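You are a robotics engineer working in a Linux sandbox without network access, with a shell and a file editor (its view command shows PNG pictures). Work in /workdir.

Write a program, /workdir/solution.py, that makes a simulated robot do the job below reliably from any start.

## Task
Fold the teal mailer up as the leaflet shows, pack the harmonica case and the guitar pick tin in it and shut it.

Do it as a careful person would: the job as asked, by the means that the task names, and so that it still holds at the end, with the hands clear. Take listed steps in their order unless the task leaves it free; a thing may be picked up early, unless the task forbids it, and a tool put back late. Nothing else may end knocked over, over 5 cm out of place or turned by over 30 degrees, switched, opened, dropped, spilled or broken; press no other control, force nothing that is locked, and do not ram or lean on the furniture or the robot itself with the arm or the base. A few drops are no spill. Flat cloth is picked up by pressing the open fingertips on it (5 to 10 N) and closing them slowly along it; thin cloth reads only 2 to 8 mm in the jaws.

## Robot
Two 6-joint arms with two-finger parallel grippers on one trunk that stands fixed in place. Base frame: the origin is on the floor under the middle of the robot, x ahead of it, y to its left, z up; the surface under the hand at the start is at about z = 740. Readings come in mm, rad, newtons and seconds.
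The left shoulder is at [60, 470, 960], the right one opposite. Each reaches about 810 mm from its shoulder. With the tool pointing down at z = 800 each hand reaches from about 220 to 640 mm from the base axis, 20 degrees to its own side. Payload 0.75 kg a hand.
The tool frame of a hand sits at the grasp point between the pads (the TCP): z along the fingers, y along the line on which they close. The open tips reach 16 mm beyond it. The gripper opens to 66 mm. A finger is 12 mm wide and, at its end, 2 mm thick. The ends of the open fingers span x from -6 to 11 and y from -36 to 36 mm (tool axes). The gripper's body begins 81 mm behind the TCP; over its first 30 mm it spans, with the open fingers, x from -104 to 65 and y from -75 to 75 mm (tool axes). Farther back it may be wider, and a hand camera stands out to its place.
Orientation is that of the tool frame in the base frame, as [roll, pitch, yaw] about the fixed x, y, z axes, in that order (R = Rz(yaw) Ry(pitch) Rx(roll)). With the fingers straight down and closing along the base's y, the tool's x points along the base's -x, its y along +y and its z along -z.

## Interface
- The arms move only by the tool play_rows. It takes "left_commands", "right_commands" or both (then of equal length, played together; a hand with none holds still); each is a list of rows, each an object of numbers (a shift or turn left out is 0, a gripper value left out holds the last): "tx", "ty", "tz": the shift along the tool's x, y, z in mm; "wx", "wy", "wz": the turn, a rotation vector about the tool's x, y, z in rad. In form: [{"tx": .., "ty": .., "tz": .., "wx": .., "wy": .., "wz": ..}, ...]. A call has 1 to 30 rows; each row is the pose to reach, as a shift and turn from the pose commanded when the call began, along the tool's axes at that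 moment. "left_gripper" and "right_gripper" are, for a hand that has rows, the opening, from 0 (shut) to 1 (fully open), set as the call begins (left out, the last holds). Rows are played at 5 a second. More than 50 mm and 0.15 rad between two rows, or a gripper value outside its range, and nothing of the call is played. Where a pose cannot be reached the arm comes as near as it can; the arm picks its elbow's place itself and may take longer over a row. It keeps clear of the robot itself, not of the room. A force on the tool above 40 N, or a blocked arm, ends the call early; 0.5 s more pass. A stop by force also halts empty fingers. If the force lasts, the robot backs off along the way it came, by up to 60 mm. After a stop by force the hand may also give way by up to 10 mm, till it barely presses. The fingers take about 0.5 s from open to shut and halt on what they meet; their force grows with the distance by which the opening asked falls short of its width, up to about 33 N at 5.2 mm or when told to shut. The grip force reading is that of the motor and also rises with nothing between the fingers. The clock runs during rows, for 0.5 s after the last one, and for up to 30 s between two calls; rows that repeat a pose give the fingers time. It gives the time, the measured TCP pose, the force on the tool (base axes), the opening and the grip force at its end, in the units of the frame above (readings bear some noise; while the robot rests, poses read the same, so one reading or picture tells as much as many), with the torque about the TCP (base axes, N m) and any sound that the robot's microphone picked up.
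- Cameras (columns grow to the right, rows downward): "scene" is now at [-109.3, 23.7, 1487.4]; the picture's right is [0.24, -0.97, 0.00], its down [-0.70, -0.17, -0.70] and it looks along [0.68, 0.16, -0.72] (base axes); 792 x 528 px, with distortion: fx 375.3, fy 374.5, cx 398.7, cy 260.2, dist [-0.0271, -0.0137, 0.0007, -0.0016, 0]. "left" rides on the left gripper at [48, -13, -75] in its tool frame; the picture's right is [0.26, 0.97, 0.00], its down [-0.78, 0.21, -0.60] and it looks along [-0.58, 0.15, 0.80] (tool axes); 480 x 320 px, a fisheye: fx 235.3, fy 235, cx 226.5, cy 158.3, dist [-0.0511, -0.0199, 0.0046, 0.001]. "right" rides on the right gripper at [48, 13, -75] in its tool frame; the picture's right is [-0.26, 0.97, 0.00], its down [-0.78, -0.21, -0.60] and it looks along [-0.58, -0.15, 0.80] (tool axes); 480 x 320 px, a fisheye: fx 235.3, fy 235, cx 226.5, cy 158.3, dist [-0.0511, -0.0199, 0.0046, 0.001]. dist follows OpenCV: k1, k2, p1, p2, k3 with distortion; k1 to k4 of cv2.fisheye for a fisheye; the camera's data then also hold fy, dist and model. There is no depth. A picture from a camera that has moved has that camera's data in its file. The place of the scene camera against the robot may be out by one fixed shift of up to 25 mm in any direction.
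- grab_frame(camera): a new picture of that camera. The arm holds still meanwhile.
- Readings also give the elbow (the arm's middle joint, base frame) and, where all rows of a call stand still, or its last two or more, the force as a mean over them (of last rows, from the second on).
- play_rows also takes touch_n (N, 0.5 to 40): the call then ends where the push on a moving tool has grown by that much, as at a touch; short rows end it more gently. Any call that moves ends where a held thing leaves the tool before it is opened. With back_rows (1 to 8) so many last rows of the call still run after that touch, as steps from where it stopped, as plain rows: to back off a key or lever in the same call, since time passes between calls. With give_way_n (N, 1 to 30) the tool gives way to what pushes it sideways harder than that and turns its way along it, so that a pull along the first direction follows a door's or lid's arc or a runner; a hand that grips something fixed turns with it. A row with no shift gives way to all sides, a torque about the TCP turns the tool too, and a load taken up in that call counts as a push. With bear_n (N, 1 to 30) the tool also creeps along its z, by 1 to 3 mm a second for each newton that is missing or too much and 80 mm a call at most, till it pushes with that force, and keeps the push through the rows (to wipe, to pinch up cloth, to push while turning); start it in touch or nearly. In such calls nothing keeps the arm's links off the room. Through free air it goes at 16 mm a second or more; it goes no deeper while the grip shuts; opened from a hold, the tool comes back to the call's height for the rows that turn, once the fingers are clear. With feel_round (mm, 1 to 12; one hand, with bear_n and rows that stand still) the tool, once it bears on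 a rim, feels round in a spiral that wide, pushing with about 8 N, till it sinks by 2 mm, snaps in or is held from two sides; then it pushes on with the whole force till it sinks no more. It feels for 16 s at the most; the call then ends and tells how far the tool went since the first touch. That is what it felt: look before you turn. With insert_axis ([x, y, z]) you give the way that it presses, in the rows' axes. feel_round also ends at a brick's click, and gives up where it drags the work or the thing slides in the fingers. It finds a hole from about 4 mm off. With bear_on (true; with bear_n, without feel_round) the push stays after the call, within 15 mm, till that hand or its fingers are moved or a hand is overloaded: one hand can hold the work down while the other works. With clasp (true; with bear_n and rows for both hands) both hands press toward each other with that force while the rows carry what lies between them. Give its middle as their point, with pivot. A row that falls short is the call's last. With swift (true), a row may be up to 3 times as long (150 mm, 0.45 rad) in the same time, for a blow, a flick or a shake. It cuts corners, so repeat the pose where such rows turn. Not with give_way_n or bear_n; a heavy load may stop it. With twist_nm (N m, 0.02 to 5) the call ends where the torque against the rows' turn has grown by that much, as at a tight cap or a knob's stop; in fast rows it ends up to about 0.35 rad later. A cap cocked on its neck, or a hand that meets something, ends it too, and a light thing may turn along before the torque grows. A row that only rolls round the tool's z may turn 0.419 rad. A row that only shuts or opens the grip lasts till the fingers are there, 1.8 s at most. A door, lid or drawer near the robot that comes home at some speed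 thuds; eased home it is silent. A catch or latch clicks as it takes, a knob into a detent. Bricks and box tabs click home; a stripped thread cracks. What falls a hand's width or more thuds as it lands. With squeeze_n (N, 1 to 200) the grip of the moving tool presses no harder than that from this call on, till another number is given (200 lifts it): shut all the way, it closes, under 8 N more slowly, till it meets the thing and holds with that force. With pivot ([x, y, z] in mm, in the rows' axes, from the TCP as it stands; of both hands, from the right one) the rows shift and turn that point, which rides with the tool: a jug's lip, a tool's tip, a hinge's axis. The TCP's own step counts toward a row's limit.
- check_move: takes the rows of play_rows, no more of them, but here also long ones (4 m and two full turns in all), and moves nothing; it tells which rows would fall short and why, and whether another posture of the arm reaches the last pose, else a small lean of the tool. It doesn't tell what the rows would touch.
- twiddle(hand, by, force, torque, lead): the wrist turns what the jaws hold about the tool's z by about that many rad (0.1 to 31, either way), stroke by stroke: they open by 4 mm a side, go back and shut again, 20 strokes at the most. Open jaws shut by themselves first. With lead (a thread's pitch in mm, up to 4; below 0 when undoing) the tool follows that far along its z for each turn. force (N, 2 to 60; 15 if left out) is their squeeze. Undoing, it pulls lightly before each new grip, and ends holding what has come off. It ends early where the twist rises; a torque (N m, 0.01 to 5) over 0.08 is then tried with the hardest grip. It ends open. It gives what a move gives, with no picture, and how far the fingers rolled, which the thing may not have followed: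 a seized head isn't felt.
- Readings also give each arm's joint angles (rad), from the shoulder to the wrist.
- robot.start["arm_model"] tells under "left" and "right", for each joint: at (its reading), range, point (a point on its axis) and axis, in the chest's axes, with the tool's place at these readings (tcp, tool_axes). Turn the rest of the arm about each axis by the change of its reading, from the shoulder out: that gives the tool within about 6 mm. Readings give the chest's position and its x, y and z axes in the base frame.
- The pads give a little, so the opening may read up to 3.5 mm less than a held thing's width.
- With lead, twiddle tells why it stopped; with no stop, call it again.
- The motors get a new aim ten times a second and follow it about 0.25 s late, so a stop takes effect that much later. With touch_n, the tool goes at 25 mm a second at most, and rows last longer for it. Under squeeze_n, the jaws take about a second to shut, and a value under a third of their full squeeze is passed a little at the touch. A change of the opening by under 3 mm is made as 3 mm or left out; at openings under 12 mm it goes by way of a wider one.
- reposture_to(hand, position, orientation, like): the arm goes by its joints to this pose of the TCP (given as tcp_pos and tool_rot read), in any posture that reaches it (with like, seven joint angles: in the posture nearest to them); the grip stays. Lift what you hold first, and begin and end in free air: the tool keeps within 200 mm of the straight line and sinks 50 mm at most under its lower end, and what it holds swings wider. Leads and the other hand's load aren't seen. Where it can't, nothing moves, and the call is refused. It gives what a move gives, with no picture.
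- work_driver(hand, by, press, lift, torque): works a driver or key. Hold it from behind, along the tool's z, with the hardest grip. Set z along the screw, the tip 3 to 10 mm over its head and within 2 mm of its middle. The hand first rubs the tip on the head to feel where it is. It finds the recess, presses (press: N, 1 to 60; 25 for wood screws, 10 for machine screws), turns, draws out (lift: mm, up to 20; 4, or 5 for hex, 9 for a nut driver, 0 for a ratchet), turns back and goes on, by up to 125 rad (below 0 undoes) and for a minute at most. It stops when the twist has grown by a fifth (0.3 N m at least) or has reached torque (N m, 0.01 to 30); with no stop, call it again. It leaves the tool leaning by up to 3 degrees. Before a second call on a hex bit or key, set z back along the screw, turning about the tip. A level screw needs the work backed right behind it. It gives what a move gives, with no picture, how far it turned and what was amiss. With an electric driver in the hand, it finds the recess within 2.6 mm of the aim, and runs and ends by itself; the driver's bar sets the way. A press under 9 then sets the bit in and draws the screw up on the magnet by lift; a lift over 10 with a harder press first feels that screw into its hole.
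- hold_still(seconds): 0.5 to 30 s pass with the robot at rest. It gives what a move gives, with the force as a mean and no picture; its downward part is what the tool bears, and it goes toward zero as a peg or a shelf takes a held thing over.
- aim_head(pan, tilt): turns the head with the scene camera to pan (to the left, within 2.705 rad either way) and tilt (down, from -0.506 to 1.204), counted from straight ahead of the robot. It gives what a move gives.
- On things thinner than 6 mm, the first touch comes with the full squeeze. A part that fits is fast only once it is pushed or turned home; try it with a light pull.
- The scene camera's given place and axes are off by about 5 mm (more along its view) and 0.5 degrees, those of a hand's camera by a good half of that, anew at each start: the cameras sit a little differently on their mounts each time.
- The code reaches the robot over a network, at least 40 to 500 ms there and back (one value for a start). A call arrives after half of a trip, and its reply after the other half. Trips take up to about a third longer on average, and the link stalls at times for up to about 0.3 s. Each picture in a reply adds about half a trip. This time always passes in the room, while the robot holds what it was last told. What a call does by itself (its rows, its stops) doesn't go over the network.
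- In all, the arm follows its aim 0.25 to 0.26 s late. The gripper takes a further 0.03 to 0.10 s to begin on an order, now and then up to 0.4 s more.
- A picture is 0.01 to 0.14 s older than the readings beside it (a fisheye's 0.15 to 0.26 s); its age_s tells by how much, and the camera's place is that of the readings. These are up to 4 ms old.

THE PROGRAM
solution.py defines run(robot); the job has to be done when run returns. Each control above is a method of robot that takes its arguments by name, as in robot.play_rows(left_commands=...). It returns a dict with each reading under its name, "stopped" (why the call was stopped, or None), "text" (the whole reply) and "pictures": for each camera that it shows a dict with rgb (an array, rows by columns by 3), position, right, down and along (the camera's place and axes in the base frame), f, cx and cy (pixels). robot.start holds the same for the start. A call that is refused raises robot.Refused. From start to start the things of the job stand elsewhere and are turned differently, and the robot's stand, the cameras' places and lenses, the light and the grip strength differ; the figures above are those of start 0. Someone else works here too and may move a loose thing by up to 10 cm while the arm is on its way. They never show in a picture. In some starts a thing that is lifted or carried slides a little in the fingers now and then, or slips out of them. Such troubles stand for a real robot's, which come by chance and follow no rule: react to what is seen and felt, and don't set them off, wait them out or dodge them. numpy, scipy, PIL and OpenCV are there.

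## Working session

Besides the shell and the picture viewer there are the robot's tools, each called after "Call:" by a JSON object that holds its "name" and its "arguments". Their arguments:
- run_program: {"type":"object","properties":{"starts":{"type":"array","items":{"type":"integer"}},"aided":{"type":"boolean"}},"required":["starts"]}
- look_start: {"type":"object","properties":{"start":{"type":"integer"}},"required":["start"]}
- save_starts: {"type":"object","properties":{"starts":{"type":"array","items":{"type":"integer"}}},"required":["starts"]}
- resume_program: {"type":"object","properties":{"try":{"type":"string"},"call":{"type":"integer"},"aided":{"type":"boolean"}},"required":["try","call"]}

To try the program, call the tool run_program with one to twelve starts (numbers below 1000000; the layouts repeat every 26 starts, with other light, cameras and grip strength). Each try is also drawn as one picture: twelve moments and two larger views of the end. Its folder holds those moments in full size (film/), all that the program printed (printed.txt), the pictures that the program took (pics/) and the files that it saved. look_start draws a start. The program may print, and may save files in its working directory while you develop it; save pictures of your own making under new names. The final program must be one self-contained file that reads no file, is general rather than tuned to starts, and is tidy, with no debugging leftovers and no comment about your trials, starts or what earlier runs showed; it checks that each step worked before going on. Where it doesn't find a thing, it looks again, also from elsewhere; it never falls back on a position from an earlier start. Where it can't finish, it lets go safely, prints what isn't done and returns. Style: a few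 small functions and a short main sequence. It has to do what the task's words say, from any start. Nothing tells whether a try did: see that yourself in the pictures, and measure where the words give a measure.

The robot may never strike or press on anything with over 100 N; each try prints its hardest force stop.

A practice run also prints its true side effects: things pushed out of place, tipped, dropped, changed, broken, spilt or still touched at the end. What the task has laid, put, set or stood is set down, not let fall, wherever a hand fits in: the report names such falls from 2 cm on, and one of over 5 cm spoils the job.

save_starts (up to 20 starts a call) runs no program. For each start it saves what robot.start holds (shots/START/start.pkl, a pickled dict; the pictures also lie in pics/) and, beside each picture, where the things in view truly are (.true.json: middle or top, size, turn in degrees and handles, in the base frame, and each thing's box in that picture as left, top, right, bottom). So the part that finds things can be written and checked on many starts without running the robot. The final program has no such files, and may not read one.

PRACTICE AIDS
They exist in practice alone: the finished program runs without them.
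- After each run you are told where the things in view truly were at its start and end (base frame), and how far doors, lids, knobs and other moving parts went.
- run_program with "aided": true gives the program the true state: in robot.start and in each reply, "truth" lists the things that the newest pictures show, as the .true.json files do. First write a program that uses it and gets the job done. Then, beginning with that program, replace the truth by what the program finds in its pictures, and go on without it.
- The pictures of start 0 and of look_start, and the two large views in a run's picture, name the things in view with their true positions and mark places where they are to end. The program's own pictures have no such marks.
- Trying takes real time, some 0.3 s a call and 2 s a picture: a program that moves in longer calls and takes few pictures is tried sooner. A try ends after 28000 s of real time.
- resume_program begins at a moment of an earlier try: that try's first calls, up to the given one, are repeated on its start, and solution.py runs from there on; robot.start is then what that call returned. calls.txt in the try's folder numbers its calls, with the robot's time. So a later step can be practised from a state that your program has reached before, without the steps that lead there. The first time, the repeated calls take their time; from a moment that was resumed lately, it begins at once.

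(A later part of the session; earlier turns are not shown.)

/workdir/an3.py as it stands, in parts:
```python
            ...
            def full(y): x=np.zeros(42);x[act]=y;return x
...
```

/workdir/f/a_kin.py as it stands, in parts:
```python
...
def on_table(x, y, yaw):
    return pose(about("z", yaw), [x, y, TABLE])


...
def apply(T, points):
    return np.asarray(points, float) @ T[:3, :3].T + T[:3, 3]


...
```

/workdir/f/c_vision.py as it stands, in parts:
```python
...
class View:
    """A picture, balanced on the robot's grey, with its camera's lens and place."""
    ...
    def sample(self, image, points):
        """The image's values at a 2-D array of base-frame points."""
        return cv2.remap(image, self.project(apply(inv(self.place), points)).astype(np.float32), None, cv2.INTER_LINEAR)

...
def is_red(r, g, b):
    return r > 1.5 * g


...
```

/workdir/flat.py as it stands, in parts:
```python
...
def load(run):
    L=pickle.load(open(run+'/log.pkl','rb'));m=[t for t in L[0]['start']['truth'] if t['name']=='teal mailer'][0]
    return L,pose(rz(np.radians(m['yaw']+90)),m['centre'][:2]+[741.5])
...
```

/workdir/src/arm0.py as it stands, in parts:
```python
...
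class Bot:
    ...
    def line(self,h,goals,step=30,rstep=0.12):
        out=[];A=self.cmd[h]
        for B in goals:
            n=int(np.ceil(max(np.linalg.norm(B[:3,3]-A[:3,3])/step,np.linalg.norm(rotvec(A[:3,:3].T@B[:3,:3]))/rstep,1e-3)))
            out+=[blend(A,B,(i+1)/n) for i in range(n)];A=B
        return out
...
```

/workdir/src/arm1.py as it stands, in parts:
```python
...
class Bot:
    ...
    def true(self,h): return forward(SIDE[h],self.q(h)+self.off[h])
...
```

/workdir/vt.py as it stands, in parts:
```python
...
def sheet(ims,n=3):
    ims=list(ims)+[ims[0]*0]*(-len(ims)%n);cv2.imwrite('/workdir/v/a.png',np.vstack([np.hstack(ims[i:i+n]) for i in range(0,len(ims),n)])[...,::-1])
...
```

```bash
cd /workdir; ls runs/052_start140/pics | head -50 | tr '\n' ' '; python3 - <<'E'
import cv2,glob,numpy as np
F=sorted(glob.glob('/workdir/runs/052_start140/pics/*.png'))[14:18]
I=[cv2.imread(f) for f in F];print(F)
cv2.imwrite('/workdir/v/a.png',np.hstack([cv2.resize(I[0],(960,640)),np.vstack([I[1],I[3]])]))
E
cat $(ls runs/052_start140/pics/*.json | sed -n 16p) | tr -d ' \n'; ls shots | tr '\n' ' '
```

```text
000_left.json 000_left.png 000_right.json 000_right.png 000_scene.json 000_scene.png 005_scene.json 005_scene.png 007_left.json 007_left.png 009_left.json 009_left.png 012_left.json 012_left.png 015_left.json 015_left.png 017_left.json 017_left.png 020_left.json 020_left.png 022_right.json 022_right.png 024_right.json 024_right.png 027_right.json 027_right.png 030_right.json 030_right.png 032_right.json 032_right.png 035_right.json 035_right.png 037_scene.json 037_scene.png 039_scene.json 039_scene.png 041_left.json 041_left.png 043_left.json 043_left.png 046_left.json 046_left.png 050_right.json 050_right.png 052_right.json 052_right.png 054_right.json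 054_right.png 057_scene.json 057_scene.png ['/workdir/runs/052_start140/pics/032_right.png', '/workdir/runs/052_start140/pics/035_right.png', '/workdir/runs/052_start140/pics/037_scene.png', '/workdir/runs/052_start140/pics/039_scene.png']
{"position":[269.9,-281.5,939.1],"right":[0.0126,0.7033,0.7107],"down":[0.6994,-0.5142,0.4965],"along":[0.7146,0.4909,-0.4984],"f":235.3,"cx":226.5,"cy":158.3,"fy":235.0,"dist":[-0.0511,-0.0199,0.0046,0.001],"model":"fisheye","age_s":0.203}0 1 10 11 12 13 14 15 16 17 18 19 2 20 21 22 23 24 25 3 4 5 6 7 8 9 Traceback (most recent call last):
  File "<stdin>", line 4, in <module>
    return _nx.concatenate(arrs, 0, dtype=dtype, casting=casting)
           ~~~~~~~~~~~~~~~^^^^^^^^^^^^^^^^^^^^^^^^^^^^^^^^^^^^^^^
ValueError: all the input array dimensions except for the concatenation axis must match exactly, but along dimension 1, the array at index 0 has size 480 and the array at index 1 has size 792
```

View /workdir/v/a.png

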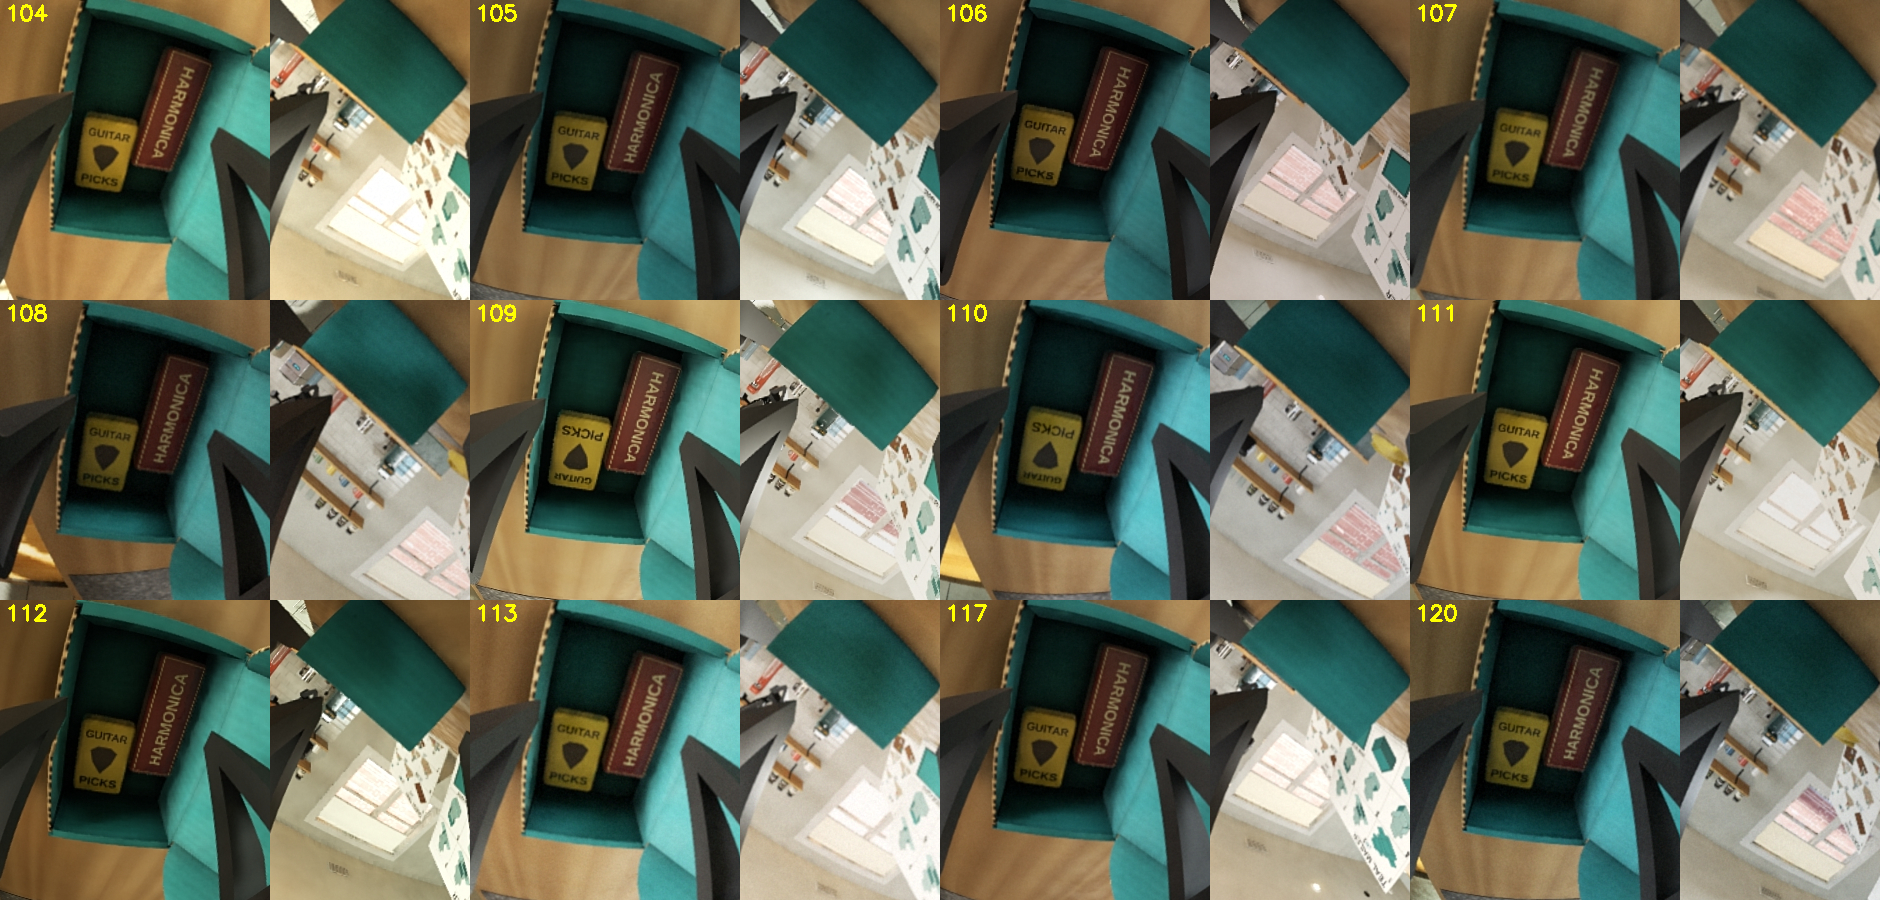

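```bash
cd /workdir && cat >> vt.py <<'E'
def fileview(f):
    d=json.load(open(f[:-4]+'.json'));v=View(dict(d,rgb=cv2.imread(f)[...,::-1].copy()));v.cam=f.split('_')[-1][:-4];return v
E
python3 - <<'E'
from vt import *
ims=[[],[]]
for n in('039_scene','041_left','046_left'):
    v=fileview('runs/052_start140/pics/%s.png'%n);m=is_red(*np.moveaxis(v.rgb,-1,0))
    ims[0].append(cv2.resize(v.lens['rgb'],(480,320)));o=v.rgb.clip(0,255).astype(np.uint8);o[m]=(255,0,255);ims[1].append(cv2.resize(o,(480,320)))
sheet(ims[0]+ims[1])
E
```

```text
(no output)
```

View /workdir/v/a.png

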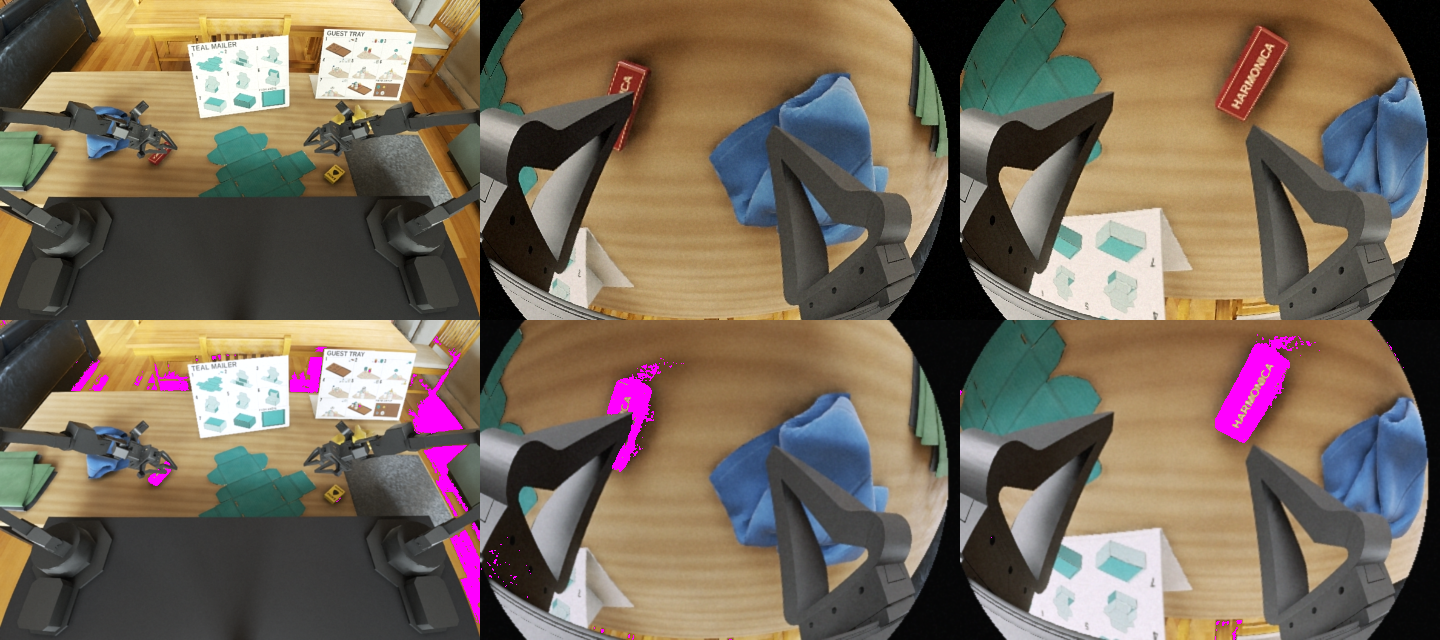

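Call:
{"name": "save_starts", "arguments": {"starts": [500,501,502,503,504,505,506,507,508,509,510,511,512,513,514,515,516,517,518,519]}}

```text
shots/500: start.pkl, pics/000_scene.true.json, pics/000_right.true.json, pics/000_left.true.json
shots/501: start.pkl, pics/000_scene.true.json, pics/000_right.true.json, pics/000_left.true.json
shots/502: start.pkl, pics/000_scene.true.json, pics/000_right.true.json, pics/000_left.true.json
shots/503: start.pkl, pics/000_scene.true.json, pics/000_right.true.json, pics/000_left.true.json
shots/504: start.pkl, pics/000_scene.true.json, pics/000_right.true.json, pics/000_left.true.json
shots/505: start.pkl, pics/000_scene.true.json, pics/000_right.true.json, pics/000_left.true.json
shots/506: start.pkl, pics/000_scene.true.json, pics/000_right.true.json, pics/000_left.true.json
shots/507: start.pkl, pics/000_scene.true.json, pics/000_right.true.json, pics/000_left.true.json
shots/508: start.pkl, pics/000_scene.true.json, pics/000_right.true.json, pics/000_left.true.json
shots/509: start.pkl, pics/000_scene.true.json, pics/000_right.true.json, pics/000_left.true.json
shots/510: start.pkl, pics/000_scene.true.json, pics/000_right.true.json, pics/000_left.true.json
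shots/511: start.pkl, pics/000_scene.true.json, pics/000_right.true.json, pics/000_left.true.json
shots/512: start.pkl, pics/000_scene.true.json, pics/000_right.true.json, pics/000_left.true.json
shots/513: start.pkl, pics/000_scene.true.json, pics/000_right.true.json, pics/000_left.true.json
shots/514: start.pkl, pics/000_scene.true.json, pics/000_right.true.json, pics/000_left.true.json
shots/515: start.pkl, pics/000_scene.true.json, pics/000_right.true.json, pics/000_left.true.json
shots/516: start.pkl, pics/000_scene.true.json, pics/000_right.true.json, pics/000_left.true.json
shots/517: start.pkl, pics/000_scene.true.json, pics/000_right.true.json, pics/000_left.true.json
shots/518: start.pkl, pics/000_scene.true.json, pics/000_right.true.json, pics/000_left.true.json
shots/519: start.pkl, pics/000_scene.true.json, pics/000_right.true.json, pics/000_left.true.json
```

Call:
{"name": "save_starts", "arguments": {"starts": [520,521,522,523,524,525,526,527,528,529,530,531,532,533,534,535,536,537,538,539]}}

```text
shots/520: start.pkl, pics/000_scene.true.json, pics/000_right.true.json, pics/000_left.true.json
shots/521: start.pkl, pics/000_scene.true.json, pics/000_right.true.json, pics/000_left.true.json
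shots/522: start.pkl, pics/000_scene.true.json, pics/000_right.true.json, pics/000_left.true.json
shots/523: start.pkl, pics/000_scene.true.json, pics/000_right.true.json, pics/000_left.true.json
shots/524: start.pkl, pics/000_scene.true.json, pics/000_right.true.json, pics/000_left.true.json
shots/525: start.pkl, pics/000_scene.true.json, pics/000_right.true.json, pics/000_left.true.json
shots/526: start.pkl, pics/000_scene.true.json, pics/000_right.true.json, pics/000_left.true.json
shots/527: start.pkl, pics/000_scene.true.json, pics/000_right.true.json, pics/000_left.true.json
shots/528: start.pkl, pics/000_scene.true.json, pics/000_right.true.json, pics/000_left.true.json
shots/529: start.pkl, pics/000_scene.true.json, pics/000_right.true.json, pics/000_left.true.json
shots/530: start.pkl, pics/000_scene.true.json, pics/000_right.true.json, pics/000_left.true.json
shots/531: start.pkl, pics/000_scene.true.json, pics/000_right.true.json, pics/000_left.true.json
shots/532: start.pkl, pics/000_scene.true.json, pics/000_right.true.json, pics/000_left.true.json
shots/533: start.pkl, pics/000_scene.true.json, pics/000_right.true.json, pics/000_left.true.json
shots/534: start.pkl, pics/000_scene.true.json, pics/000_right.true.json, pics/000_left.true.json
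shots/535: start.pkl, pics/000_scene.true.json, pics/000_right.true.json, pics/000_left.true.json
shots/536: start.pkl, pics/000_scene.true.json, pics/000_right.true.json, pics/000_left.true.json
shots/537: start.pkl, pics/000_scene.true.json, pics/000_right.true.json, pics/000_left.true.json
shots/538: start.pkl, pics/000_scene.true.json, pics/000_right.true.json, pics/000_left.true.json
shots/539: start.pkl, pics/000_scene.true.json, pics/000_right.true.json, pics/000_left.true.json
```

Call:
{"name": "save_starts", "arguments": {"starts": [540,541,542,543,544,545,546,547,548,549,550,551,552,553,554,555,556,557,558,559]}}

```text
shots/540: start.pkl, pics/000_scene.true.json, pics/000_right.true.json, pics/000_left.true.json
shots/541: start.pkl, pics/000_scene.true.json, pics/000_right.true.json, pics/000_left.true.json
shots/542: start.pkl, pics/000_scene.true.json, pics/000_right.true.json, pics/000_left.true.json
shots/543: start.pkl, pics/000_scene.true.json, pics/000_right.true.json, pics/000_left.true.json
shots/544: start.pkl, pics/000_scene.true.json, pics/000_right.true.json, pics/000_left.true.json
shots/545: start.pkl, pics/000_scene.true.json, pics/000_right.true.json, pics/000_left.true.json
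shots/546: start.pkl, pics/000_scene.true.json, pics/000_right.true.json, pics/000_left.true.json
shots/547: start.pkl, pics/000_scene.true.json, pics/000_right.true.json, pics/000_left.true.json
shots/548: start.pkl, pics/000_scene.true.json, pics/000_right.true.json, pics/000_left.true.json
shots/549: start.pkl, pics/000_scene.true.json, pics/000_right.true.json, pics/000_left.true.json
shots/550: start.pkl, pics/000_scene.true.json, pics/000_right.true.json, pics/000_left.true.json
shots/551: start.pkl, pics/000_scene.true.json, pics/000_right.true.json, pics/000_left.true.json
shots/552: start.pkl, pics/000_scene.true.json, pics/000_right.true.json, pics/000_left.true.json
shots/553: start.pkl, pics/000_scene.true.json, pics/000_right.true.json, pics/000_left.true.json
shots/554: start.pkl, pics/000_scene.true.json, pics/000_right.true.json, pics/000_left.true.json
shots/555: start.pkl, pics/000_scene.true.json, pics/000_right.true.json, pics/000_left.true.json
shots/556: start.pkl, pics/000_scene.true.json, pics/000_right.true.json, pics/000_left.true.json
shots/557: start.pkl, pics/000_scene.true.json, pics/000_right.true.json, pics/000_left.true.json
shots/558: start.pkl, pics/000_scene.true.json, pics/000_right.true.json, pics/000_left.true.json
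shots/559: start.pkl, pics/000_scene.true.json, pics/000_right.true.json, pics/000_left.true.json
```

```bash
cd /workdir && cat > t25.py <<'E'
"colour statistics"
from vt import *
def truth(n):
    T={}
    for f in glob.glob('shots/%d/pics/*.true.json'%(n%26)):
        d=json.load(open(f));T.update({t['name']:np.r_[t['centre'][:2],np.radians(t['yaw']+90)] for t in (d if isinstance(d,list) else d['things']) if 'yaw' in t and 'centre' in t})
    return T
if __name__=='__main__':
  im=np.full((760,1300,3),255,np.uint8);S={}
  for d in glob.glob('shots/*'):
    n=int(d[6:]);T=truth(n)
    for c in('scene','left','right'):
        v=fileview(d+'/pics/000_%s.png'%c)
        for k,name,(l,w,h),off,col in(('red','harmonica case',(90,30,22),0,(255,0,0)),('yel','guitar pick tin',(60,36,18),0,(200,170,0)),('teal','teal mailer',(100,100,3),60,(0,150,150)),('tab','teal mailer',(20,100,0),305,(120,70,20))):
            P=apply(on_table(*T[name]),np.dstack(np.meshgrid(np.arange(-l/2,l/2,2)+off,np.arange(-w/2,w/2,2),h)));x=v.sample(v.rgb,P).reshape(-1,3)
            if x.min()<=0: continue
            a,b=np.median(np.log(x[:,0]/x[:,1])),np.median(np.log(x[:,1]/x[:,2]))
            cv2.circle(im,(int(650+400*a),int(600-400*b)),3,col,-1 if c=='scene' else 1)
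  for t in np.arange(-1.5,1.6,.5): cv2.line(im,(int(650+400*t),0),(int(650+400*t),760),(200,200,200) if t else 0);cv2.line(im,(0,int(600-400*t)),(1300,int(600-400*t)),(200,200,200) if t else 0)
  sheet([im],1)
E
python3 t25.py
```

```text
(no output)
```

View /workdir/v/a.png

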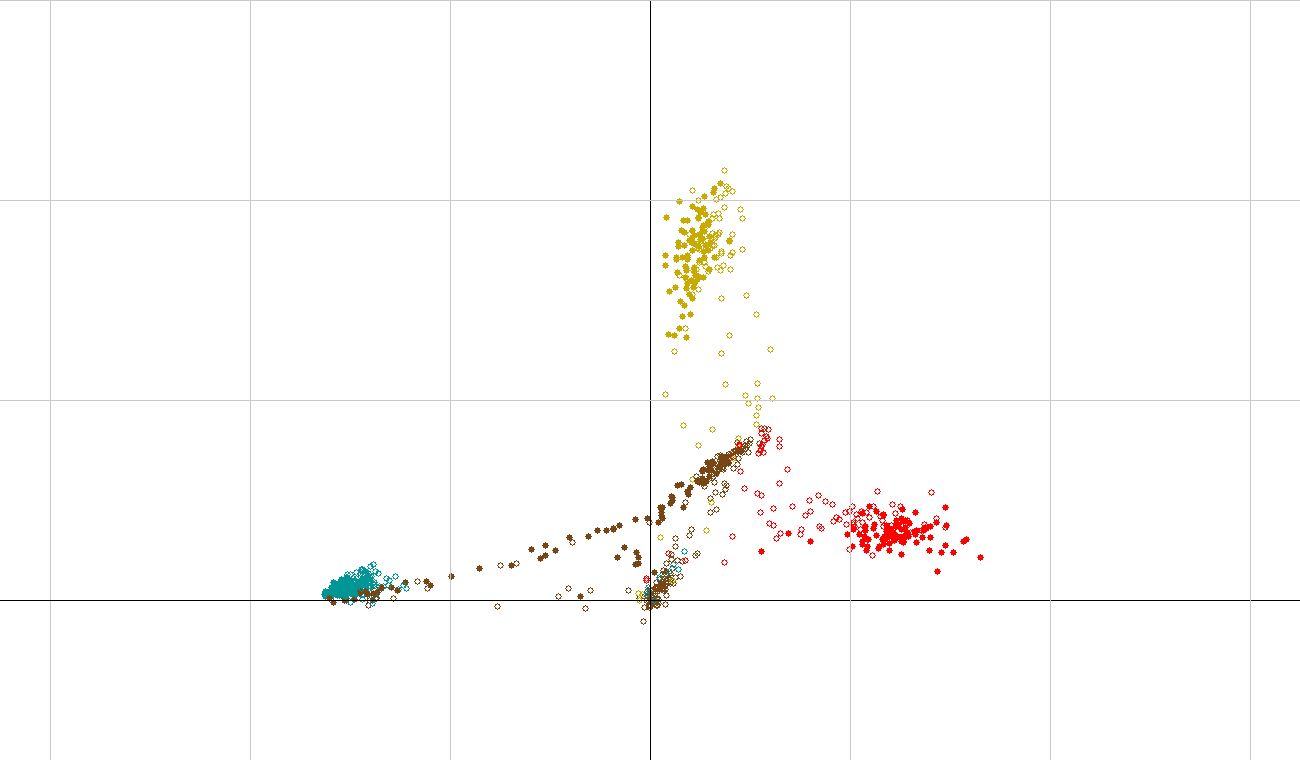

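```bash
cd /workdir && cat f/c_vision.py
```

```text
# ---------------------------------------------------------------- seeing

class View:
    """A picture, balanced on the robot's grey, with its camera's lens and place."""

    def __init__(self, picture):
        self.lens = picture
        self.place = pose(Rotation.from_matrix(np.c_[picture["right"], picture["down"], picture["along"]]).as_matrix(),
                          picture["position"])
        rgb = cv2.GaussianBlur(picture["rgb"].astype(np.float32), (0, 0), 0.6) + 6
        low = rgb[-len(rgb) // 3::2, ::2].reshape(-1, 3)
        low = low[(low.min(1) > 20) & (low.max(1) < 1.4 * low.min(1))]
        grey = np.median(low[low[:, 1] <= np.percentile(low[:, 1], 60)], 0)
        self.rgb = rgb * (grey.mean() / grey)
        red, cyan = self.rgb[..., 0], self.rgb[..., 1:].mean(-1)
        teal = np.log(cyan / red)
        not_robot = (teal < -0.12) | (red > 1.8 * grey.mean())
        self.maps = np.dstack([cyan - red, teal, not_robot]).astype(np.float32)

    def project(self, points):
        """Pixels of points given in the camera's frame; far off the picture where the lens doesn't see them."""
        x, y, z = np.moveaxis(points, -1, 0)
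        k, r = self.lens["dist"], np.hypot(x, y) + 1e-9
        angle = np.arctan2(r, z)
        if self.lens["model"] == "fisheye":
            scale = angle * np.polyval([*k[::-1], 1], angle**2) / r
            a, b = x * scale, y * scale
        else:
            x, y, r2 = x / z, y / z, (r / z)**2
            scale = np.polyval([k[4], k[1], k[0], 1], r2)
            a = x * scale + 2 * k[2] * x * y + k[3] * (r2 + 2 * x * x)
            b = y * scale + 2 * k[3] * x * y + k[2] * (r2 + 2 * y * y)
        a = a + 9 * (angle > 1.1)
        return np.stack([self.lens["f"] * a + self.lens["cx"], self.lens["fy"] * b + self.lens["cy"]], -1)

    def sample(self, image, points):
        """The image's values at a 2-D array of base-frame points."""
        return cv2.remap(image, self.project(apply(inv(self.place), points)).astype(np.float32), None, cv2.INTER_LINEAR)

    def edges(self, T, frames, reach):
        """Match the mailer (T: its frame in the camera's) to teal's edges within `reach` mm of its outline.

        Gives the samples found, their points, edge pixels and normals,
        and for every sample a verdict: 1 where teal fades as it should, -1 where it plainly doesn't, else 0.
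        """
        which, points, away = OUTLINE.seen_from(frames, inv(T)[:3, 3])
        along = np.cross(OUTLINE.outward[which], [0, 0, 1])
        at, beyond, ahead = (self.project(apply(T, OUTLINE.place(frames, which, points + d))) for d in (0, away, along))
        normal = unit(ahead - at) @ [[0, 1], [-1, 0]]
        scale = (normal * (beyond - at)).sum(1)[:, None]
        normal, reach = normal * np.sign(scale), np.clip(reach * np.abs(scale), 1.5, 1.2 * reach)
        offsets = np.arange(-reach.max() - 3, reach.max() + 3.5, 0.5)
        lines = (at[:, None] + normal[:, None] * offsets.clip(-reach - 2.5, reach + 2.5)[..., None]).astype(np.float32)
        chroma, teal, not_robot = np.moveaxis(cv2.remap(self.maps, lines, None, cv2.INTER_LINEAR), -1, 0)
        edge = (teal[:, :-10] > 0.4) & (teal[:, :-10] - teal[:, 7:-3] > 0.3)
        edge &= not_robot[:, 7:-3] + not_robot[:, 10:] > 0.5
        drop = (chroma[:, 3:-7] - chroma[:, 7:-3]) / (np.abs(chroma[:, :-10]) + 20)
        strength = edge * np.minimum(drop, 0.6 + 0.1 * drop) * (1 - 0.6 * (offsets[5:-5] / reach)**2)
        strength[np.abs(offsets[5:-5]) > reach] = 0
        found = strength.max(1) > 0.1
        first = strength.argmax(1)[found]
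        profile = np.minimum.accumulate(np.take_along_axis(chroma[found], first[:, None] + np.arange(11), 1), 1)
        level = (profile[:, :1] + np.maximum(profile[:, -1:], profile[:, -1:] / 2)) / 2
        crossing = offsets[first] + 0.5 * np.clip((profile[:, :-1] - level) / (1e-6 - np.diff(profile)), 0, 1).sum(1)
        fades = (teal.max(1) > 0.4) & (teal.clip(0.1) < 0.7 * np.maximum.accumulate(teal, 1)).any(1)
        verdicts = np.zeros(len(OUTLINE.cut))
        verdicts[which] = np.where(fades, 1, -1) * (((teal < 0.25) & (not_robot < 0.5)).mean(1) < 0.3)
        return which[found], points[found], at[found] + normal[found] * crossing[:, None], normal[found], verdicts


def fit_edges(views, model, x, sigma, reaches):
    """Adjust x, trusted to sigma, until model(x) = (mailer frame in each camera, crease angles) fits the views."""
    def misfit(z):
        places, angles = model(x + z * sigma)
        frames, errors = folded(angles), []
        for view, T, (which, points, pixels, normals, _) in zip(views, places, matches):
            errors.append(((view.project(apply(T, OUTLINE.place(frames, which, points))) - pixels) * normals).sum(1))
        return np.concatenate(errors)

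    z = np.zeros(len(x))
    for reach in reaches:
        places, angles = model(x + z * sigma)
        matches = [view.edges(T, folded(angles), reach) for view, T in zip(views, places)]
        error = misfit(z)
        J = np.stack([(misfit(z + 0.01 * e) - error) / 0.01 for e in np.eye(len(z))], 1)
        J[np.abs(J).max(1) > 1000] = 0
        step, spread = np.zeros(len(z)), 0.4 + reach / 10
        for width in (4, 2, 1, 1):
            weighted = J.T / ((2 * spread)**2 + (2 * (error + J @ step) / width)**2)
            step = -np.linalg.solve(weighted @ J + np.eye(len(z)), weighted @ error + z)
        z += step
    return x + z * sigma


def support(views, place, angles, samples=True):
    """How many of these outline samples the views confirm, and how many they contradict."""
    frame, frames = on_table(*place), folded(angles)
    verdicts = np.array([view.edges(inv(view.place) @ frame, frames, 3.5)[-1] for view in views]) * samples
    return np.array([(verdicts > 0).sum(), (verdicts < 0).sum()])


def search_mailer(view, angles, yaw):
    """Its rough place (x, y, yaw), or None: where on the table its shape covers the most teal."""
    inner = np.flatnonzero(OUTLINE.panel_at(OUTLINE.points - 5 * OUTLINE.outward) == OUTLINE.panel)[::3]
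    points = OUTLINE.place(folded(angles), inner, (OUTLINE.points - 5 * OUTLINE.outward)[inner])
    is_teal = (view.maps[..., 1] > 0.4) & (np.abs(np.log(view.rgb[..., 1] / view.rgb[..., 2])) < 0.2)
    evidence = cv2.GaussianBlur(np.where(is_teal, 1, -view.maps[..., 2]).astype(np.float32), (0, 0), 2)
    best = np.array([380, 0, yaw])
    for span in ([220, 300, 1.3], [30, 30, 0.2]):
        grid = np.linspace(best - span, best + span, 21)
        shifts = np.array([(x, y, TABLE) for x in grid[:, 0] for y in grid[:, 1]])
        scores = [view.sample(evidence, shifts[:, None] + points @ about("z", a).T).mean(1) for a in grid[:, 2]]
        a, xy = np.unravel_index(np.argmax(scores), np.shape(scores))
        best = np.r_[shifts[xy, :2], grid[a, 2]]
    return best if np.max(scores) > 0.15 else None


def fit_mailer(views, place, angles, reaches):
    """Its exact place and crease angles, from rough ones."""
    def model(x):
        return [inv(view.place) @ on_table(*x[:3]) for view in views], dict(zip(NAMES[1:], x[3:]))

    guess = [angles[name] for name in NAMES[1:]]
    doubt = [0 if is_locked(angles, name) else 1 if abs(angles[name]) < 3 else 8 for name in NAMES[1:]]
    x = fit_edges(views, model, np.r_[place, guess], np.r_[15, 15, 0.1, doubt], reaches)
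    return x[:3], model(x)[1]


def scan_crease(views, place, angles, name, doubtful):
    """The angle of one crease: the expected one, unless the views clearly support another."""
    def merit(angle):
        surprise = min(9, abs(angle - angles[name]) / 3)
        return support(views, place, {**angles, name: angle}, samples) @ [1, -0.5] - surprise

    panels = [index for index, panel in enumerate(NAMES) if name in (panel, PANELS[panel][0])]
    samples = OUTLINE.cut & np.isin(OUTLINE.panel, panels)
    if is_locked(angles, name) or not doubtful and support(views, place, angles, samples) @ [1, -1] > -5:
        return angles[name]
    best = max([angles[name], *range(-60, 115, 6)], key=merit)
    return max([angles[name], best], key=lambda a: support(views, place, {**angles, name: a}) @ [1, -1])


def track_mailer(views, place, angles, doubtful):
    """Its place and crease angles now, from the expected ones."""
    place, angles = fit_mailer(views, fit_mailer(views, place, angles, (22, 18, 14, 10, 7))[0], angles, (9, 6, 4, 3))
    for side in SIDE:
        if angles[side + " inner"] + angles[side + " top"] > 80:
            angles = max((with_side(angles, side, state) for state in (LOCKED, SPRUNG)),
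                         key=lambda option: support(views, place, option) @ [1, -1])
    for name in dict.fromkeys([*doubtful, *NAMES[1:]]):
        angles[name] = scan_crease(views, place, angles, name, name in doubtful)
    return fit_mailer(views, place, angles, (6, 4, 3))


def fit_robot(scene, shots, place):
    """Joint offsets, camera errors and the flat blank's place, from shots (hand, joint angles, view) of it."""
    def model(x):
        blank, arms = on_table(*x[:3]), dict(zip(SIDE, x[9:].reshape(2, 2, 6)))
        cameras = [moved(forward(SIDE[hand], q + arms[hand][0])[0] @ mount, arms[hand][1])
                   for (hand, q, _), mount in zip(shots, mounts)]
        return [inv(C) @ blank for C in [moved(scene.place, x[3:9])] + cameras], {}

    mounts = [inv(forward(SIDE[hand], q)[0]) @ view.place for hand, q, view in shots]
    arm = [0.008, 0.008, 0.008, 0.025, 0.025, 0.025, 2.5, 2.5, 2.5, 0.004, 0.004, 0.004]
    sigma = np.array([20, 20, 0.05] + [12] * 3 + [0.008] * 3 + arm * 2)
    x = fit_edges([scene] + [view for _, _, view in shots], model, np.r_[place, np.zeros(30)], sigma,
                  (50, 35, 20, 12, 7, 4, 3))
    arms = dict(zip(SIDE, x[9:].reshape(2, 2, 6)))
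    return x[:3], {hand: arms[hand][0] for hand in SIDE}, {"scene": x[3:9], **{hand: arms[hand][1] for hand in SIDE}}


def is_red(r, g, b):
    return r > 1.5 * g


def is_yellow(r, g, b):
    return (g > 1.75 * b) & (r < 1.3 * g)


ITEMS = {"harmonica case": (is_red, (108, 40, 22)), "guitar pick tin": (is_yellow, (72, 46, 18))}


def find_item(view, name, floor=TABLE):
    """The item's place (x, y, yaw of its long side), or None: a patch of its colour that has its footprint."""
    coloured, (length, width, height) = ITEMS[name]
    mask = coloured(*np.moveaxis(view.rgb, -1, 0)).astype(np.uint8)
    for patch in cv2.findContours(cv2.morphologyEx(mask, cv2.MORPH_CLOSE, np.ones((3, 3))),
                                  cv2.RETR_EXTERNAL, cv2.CHAIN_APPROX_SIMPLE)[0]:
        cv2.fillPoly(mask, [patch], 1)
    cells = np.dstack(np.meshgrid(np.arange(120, 680), np.arange(-650, 650), floor))
    footprint = np.minimum(*(view.sample(mask.astype(np.float32), cells + [0, 0, z]) for z in (2, height))) > 0.5
    matches = []
    for patch in cv2.findContours(footprint.astype(np.uint8), cv2.RETR_EXTERNAL, cv2.CHAIN_APPROX_SIMPLE)[0]:
        (x, y), sides, degrees = cv2.minAreaRect(patch)
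        misfit = max(abs(max(sides) - length), abs(min(sides) - width))
        if misfit < 10 and cv2.contourArea(patch) > 0.65 * length * width:
            matches.append((misfit, x + 120, y - 650, np.radians(degrees + 90 * (sides[0] < sides[1]))))
    return np.array(min(matches)[1:]) if matches else None


def find_packed(view, name, frame):
    """How far the item's colour spreads in the folded mailer (least u, greatest u, middle v), or None."""
    coloured, (length, width, height) = ITEMS[name]
    cells = np.dstack(np.meshgrid(np.arange(-52, 53), np.arange(-78, 79), 3 + height))
    mask = coloured(*np.moveaxis(view.sample(view.rgb, apply(frame, cells)), -1, 0)).astype(np.uint8)
    for patch in cv2.findContours(cv2.morphologyEx(mask, cv2.MORPH_CLOSE, np.ones((3, 3))),
                                  cv2.RETR_EXTERNAL, cv2.CHAIN_APPROX_SIMPLE)[0]:
        cv2.fillPoly(mask, [cv2.convexHull(patch)], 1)
    u, v, _ = cells[cv2.medianBlur(mask, 7) > 0].T
    return (*np.percentile(u, [1, 99]), np.median(v)) if len(u) > 0.2 * length * width else None


def lid_gap(view, frame):
    """How much higher the mailer stands at its front than at its back, in a level view of its left side."""
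    u, z = np.meshgrid(np.r_[-44:-28, 28:44], np.arange(40, 90, 0.5))
    teal = view.sample(view.maps, apply(frame, np.dstack([u, np.full_like(u, 77), z])))[..., 1] > 0.4
    solid = cv2.morphologyEx(teal.astype(np.uint8), cv2.MORPH_CLOSE, np.ones((7, 1)))
    front, back = np.median(np.minimum.accumulate(solid).sum(0).reshape(2, -1), 1) / 2
    return front - back if min(front, back) > 10 else np.inf


def free_depth(view):
    """How far ahead the table is clear in the middle, up to the white leaflet."""
    ahead = np.arange(480, 800, 4)
    rgb = view.sample(view.rgb, np.dstack(np.meshgrid(ahead, np.arange(-90, 91, 6), TABLE)))
    white = (rgb.max(-1) < 1.25 * rgb.min(-1)) & (rgb.min(-1) > np.median(rgb[:, :20, 1]))
    return min(ahead[white.sum(0) > 4], default=ahead[-1])
```

```bash
cd /workdir && cat f/g_main.py && cat vt.py && cat t25.py && cat build && cat ed.py
```

```text
# ---------------------------------------------------------------- the job

def attempt(job, name, step, *arguments):
    """Do a step, up to four times; after a mishap, withdraw and look at the mailer anew."""
    for tries in range(4):
        try:
            if tries:
                job.withdraw()
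            if tries and step is not survey:
                job.look(*NAMES[1:])
            step(*arguments)
            return True
        except (Mishap, job.robot.Refused, ValueError, cv2.error) as mishap:
            print(f"{name}: {mishap}")
    return False


def run(robot):
    job = Job(robot)
    left, right = job.hands.values()
    plan = [("find the mailer", survey, job),
            ("move the harmonica case aside", park, left, "harmonica case"),
            ("move the pick tin aside", park, right, "guitar pick tin"),
            ("fold the back wall", fold_back, left),
            ("fold the front wall", fold_front, left),
            *[(f"fold the {hand.name} {wall} ear", fold_ear, hand, wall)
              for hand in (left, right) for wall in ("back", "front")],
            ("raise the right side", raise_side, right),
            ("raise the left side", raise_side, left),
            ("fold the side walls", fold_sides, job),
            ("seat the side walls", seat_sides, job),
            ("fold the tuck flap", fold_flap, left),
            ("fold the left wing", fold_wing, left),
            ("fold the right wing", fold_wing, right),
            ("pack the pick tin", pack, right, "guitar pick tin"),
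            ("push the pick tin forward", push_forward, right, "guitar pick tin"),
            ("pack the harmonica case", pack, left, "harmonica case"),
            ("shut the lid", shut, left)]
    while plan and attempt(job, *plan[0]):
        plan.pop(0)
    attempt(job, "let go", job.withdraw)
    print("Not done: " + ", ".join(step[0] for step in plan) if plan else "The mailer is packed and shut.")
import pickle,json,sys,time,glob
for f in('a_kin','b_model','c_vision'): exec(open(f'/workdir/f/{f}.py').read())
np.set_printoptions(suppress=True,linewidth=220,precision=1)
TN={'back':'back wall','front':'front wall','lid':'lid','flap':'tuck flap'}
for _h in SIDE: TN.update({_h+' outer':_h+' outer wall',_h+' top':_h+' wall top',_h+' inner':_h+' inner wall',_h+' wing':_h+' lid wing',_h+' front ear':_h+' front ear',_h+' back ear':_h+' back ear'})
def tplace(T,name='teal mailer'):
    m=[t for t in T if t['name']==name]
    return np.r_[m[0]['centre'][:2],np.radians(m[0]['yaw']+90)] if m else None
def tangles(T): return {k:t['now'] for t in T for k,n in TN.items() if t['name']=='teal mailer '+n}
def dp(a,b,per=360): d=a-b;d[2]=(np.degrees(d[2])+per/2)%per-per/2;return d
def draw(view,place,angles,z=3,crop=None):
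    T=inv(view.place)@on_table(*place);fr=folded(angles);im=cv2.resize(view.lens['rgb'],None,fx=z,fy=z,interpolation=cv2.INTER_CUBIC)
    w,p,_=OUTLINE.seen_from(fr,inv(T)[:3,3]);m=view.edges(T,fr,3.5);Q=view.project(apply(T,OUTLINE.place(fr,w,p)))
    for i,x in zip(w,Q): cv2.circle(im,tuple(map(int,((x+.5)*z).clip(-9,9999))),2 if z>2 else 1,(255,255,0) if i in m[0] else (255,0,0) if i in m[4] else (0,0,255),-1)
    if crop:
        c=view.project(apply(T,[40,0,30]))*z;x,y=np.clip(c-np.array(crop)/2,0,np.array(im.shape[1::-1])-crop).astype(int);im=im[y:y+crop[1],x:x+crop[0]]
    return im
def sheet(ims,n=3):
    ims=list(ims)+[ims[0]*0]*(-len(ims)%n);cv2.imwrite('/workdir/v/a.png',np.vstack([np.hstack(ims[i:i+n]) for i in range(0,len(ims),n)])[...,::-1])
FLAT=dict.fromkeys(NAMES[1:],0)
def looks(run):
    "(look entry, views, true place, true angles) for each look of a run"
    L=pickle.load(open('/workdir/runs/%s/log.pkl'%run,'rb'));TA=dict(FLAT);tp=None
    for i,e in enumerate(L):
        if e['kind']=='pic' and e['truth']:
            TA.update(tangles(e['truth']));p=tplace(e['truth']);tp=tp if p is None else p
        if e['kind']=='look':
            P=[]
            for x in L[i-1::-1]:
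                if x['kind']!='pic' or x['cam'] in [p['cam'] for p in P]: break
                P.insert(0,x)
            yield e,(lambda P=P:[mkview(x) for x in P]),tp,dict(TA)
def mkview(x):
    v=View(dict(x['data'],rgb=cv2.imdecode(x['data']['rgb'],1)));c=x['cam'];v.cam=c
    if c in SIDE: v.place=x['arms'][c]['tool']@inv(x['arms'][c]['measured'])@v.place
    v.place=moved(v.place,x['err']);v.arms=x['arms'];return v
def fileview(f):
    d=json.load(open(f[:-4]+'.json'));v=View(dict(d,rgb=cv2.imread(f)[...,::-1].copy()));v.cam=f.split('_')[-1][:-4];return v
"colour statistics"
from vt import *
def truth(n):
    T={}
    for f in glob.glob('shots/%d/pics/*.true.json'%(n%26)):
        d=json.load(open(f));T.update({t['name']:np.r_[t['centre'][:2],np.radians(t['yaw']+90)] for t in (d if isinstance(d,list) else d['things']) if 'yaw' in t and 'centre' in t})
    return T
if __name__=='__main__':
  im=np.full((760,1300,3),255,np.uint8);S={}
  for d in glob.glob('shots/*'):
    n=int(d[6:]);T=truth(n)
    for c in('scene','left','right'):
        v=fileview(d+'/pics/000_%s.png'%c)
        for k,name,(l,w,h),off,col in(('red','harmonica case',(90,30,22),0,(255,0,0)),('yel','guitar pick tin',(60,36,18),0,(200,170,0)),('teal','teal mailer',(100,100,3),60,(0,150,150)),('tab','teal mailer',(20,100,0),305,(120,70,20))):
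            P=apply(on_table(*T[name]),np.dstack(np.meshgrid(np.arange(-l/2,l/2,2)+off,np.arange(-w/2,w/2,2),h)));x=v.sample(v.rgb,P).reshape(-1,3)
            if x.min()<=0: continue
            a,b=np.median(np.log(x[:,0]/x[:,1])),np.median(np.log(x[:,1]/x[:,2]))
            cv2.circle(im,(int(650+400*a),int(600-400*b)),3,col,-1 if c=='scene' else 1)
  for t in np.arange(-1.5,1.6,.5): cv2.line(im,(int(650+400*t),0),(int(650+400*t),760),(200,200,200) if t else 0);cv2.line(im,(0,int(600-400*t)),(1300,int(600-400*t)),(200,200,200) if t else 0)
  sheet([im],1)
#!/bin/bash
# ./build [python settings]  -> dev build ; ./build final -> final build
cd /workdir
if [ "$1" == final ]; then cat f/[a-g]_*.py > solution.py; else (cat f/*.py; echo -e "$1") > solution.py; fi
python3 -m py_compile solution.py
def ed(f,*pairs):
    f='/workdir/f/'+f+'.py';s=open(f).read()
    for a,b in zip(pairs[::2],pairs[1::2]):
        if '…' in a:
            x,y=a.split('…');assert s.count(x)==1,(x,s.count(x));i=s.index(x);j=s.index(y,i+len(x));s=s[:i]+b+s[j:]
        else:
            assert s.count(a)==1,(a,s.count(a));s=s.replace(a,b)
    open(f,'w').write(s)
```

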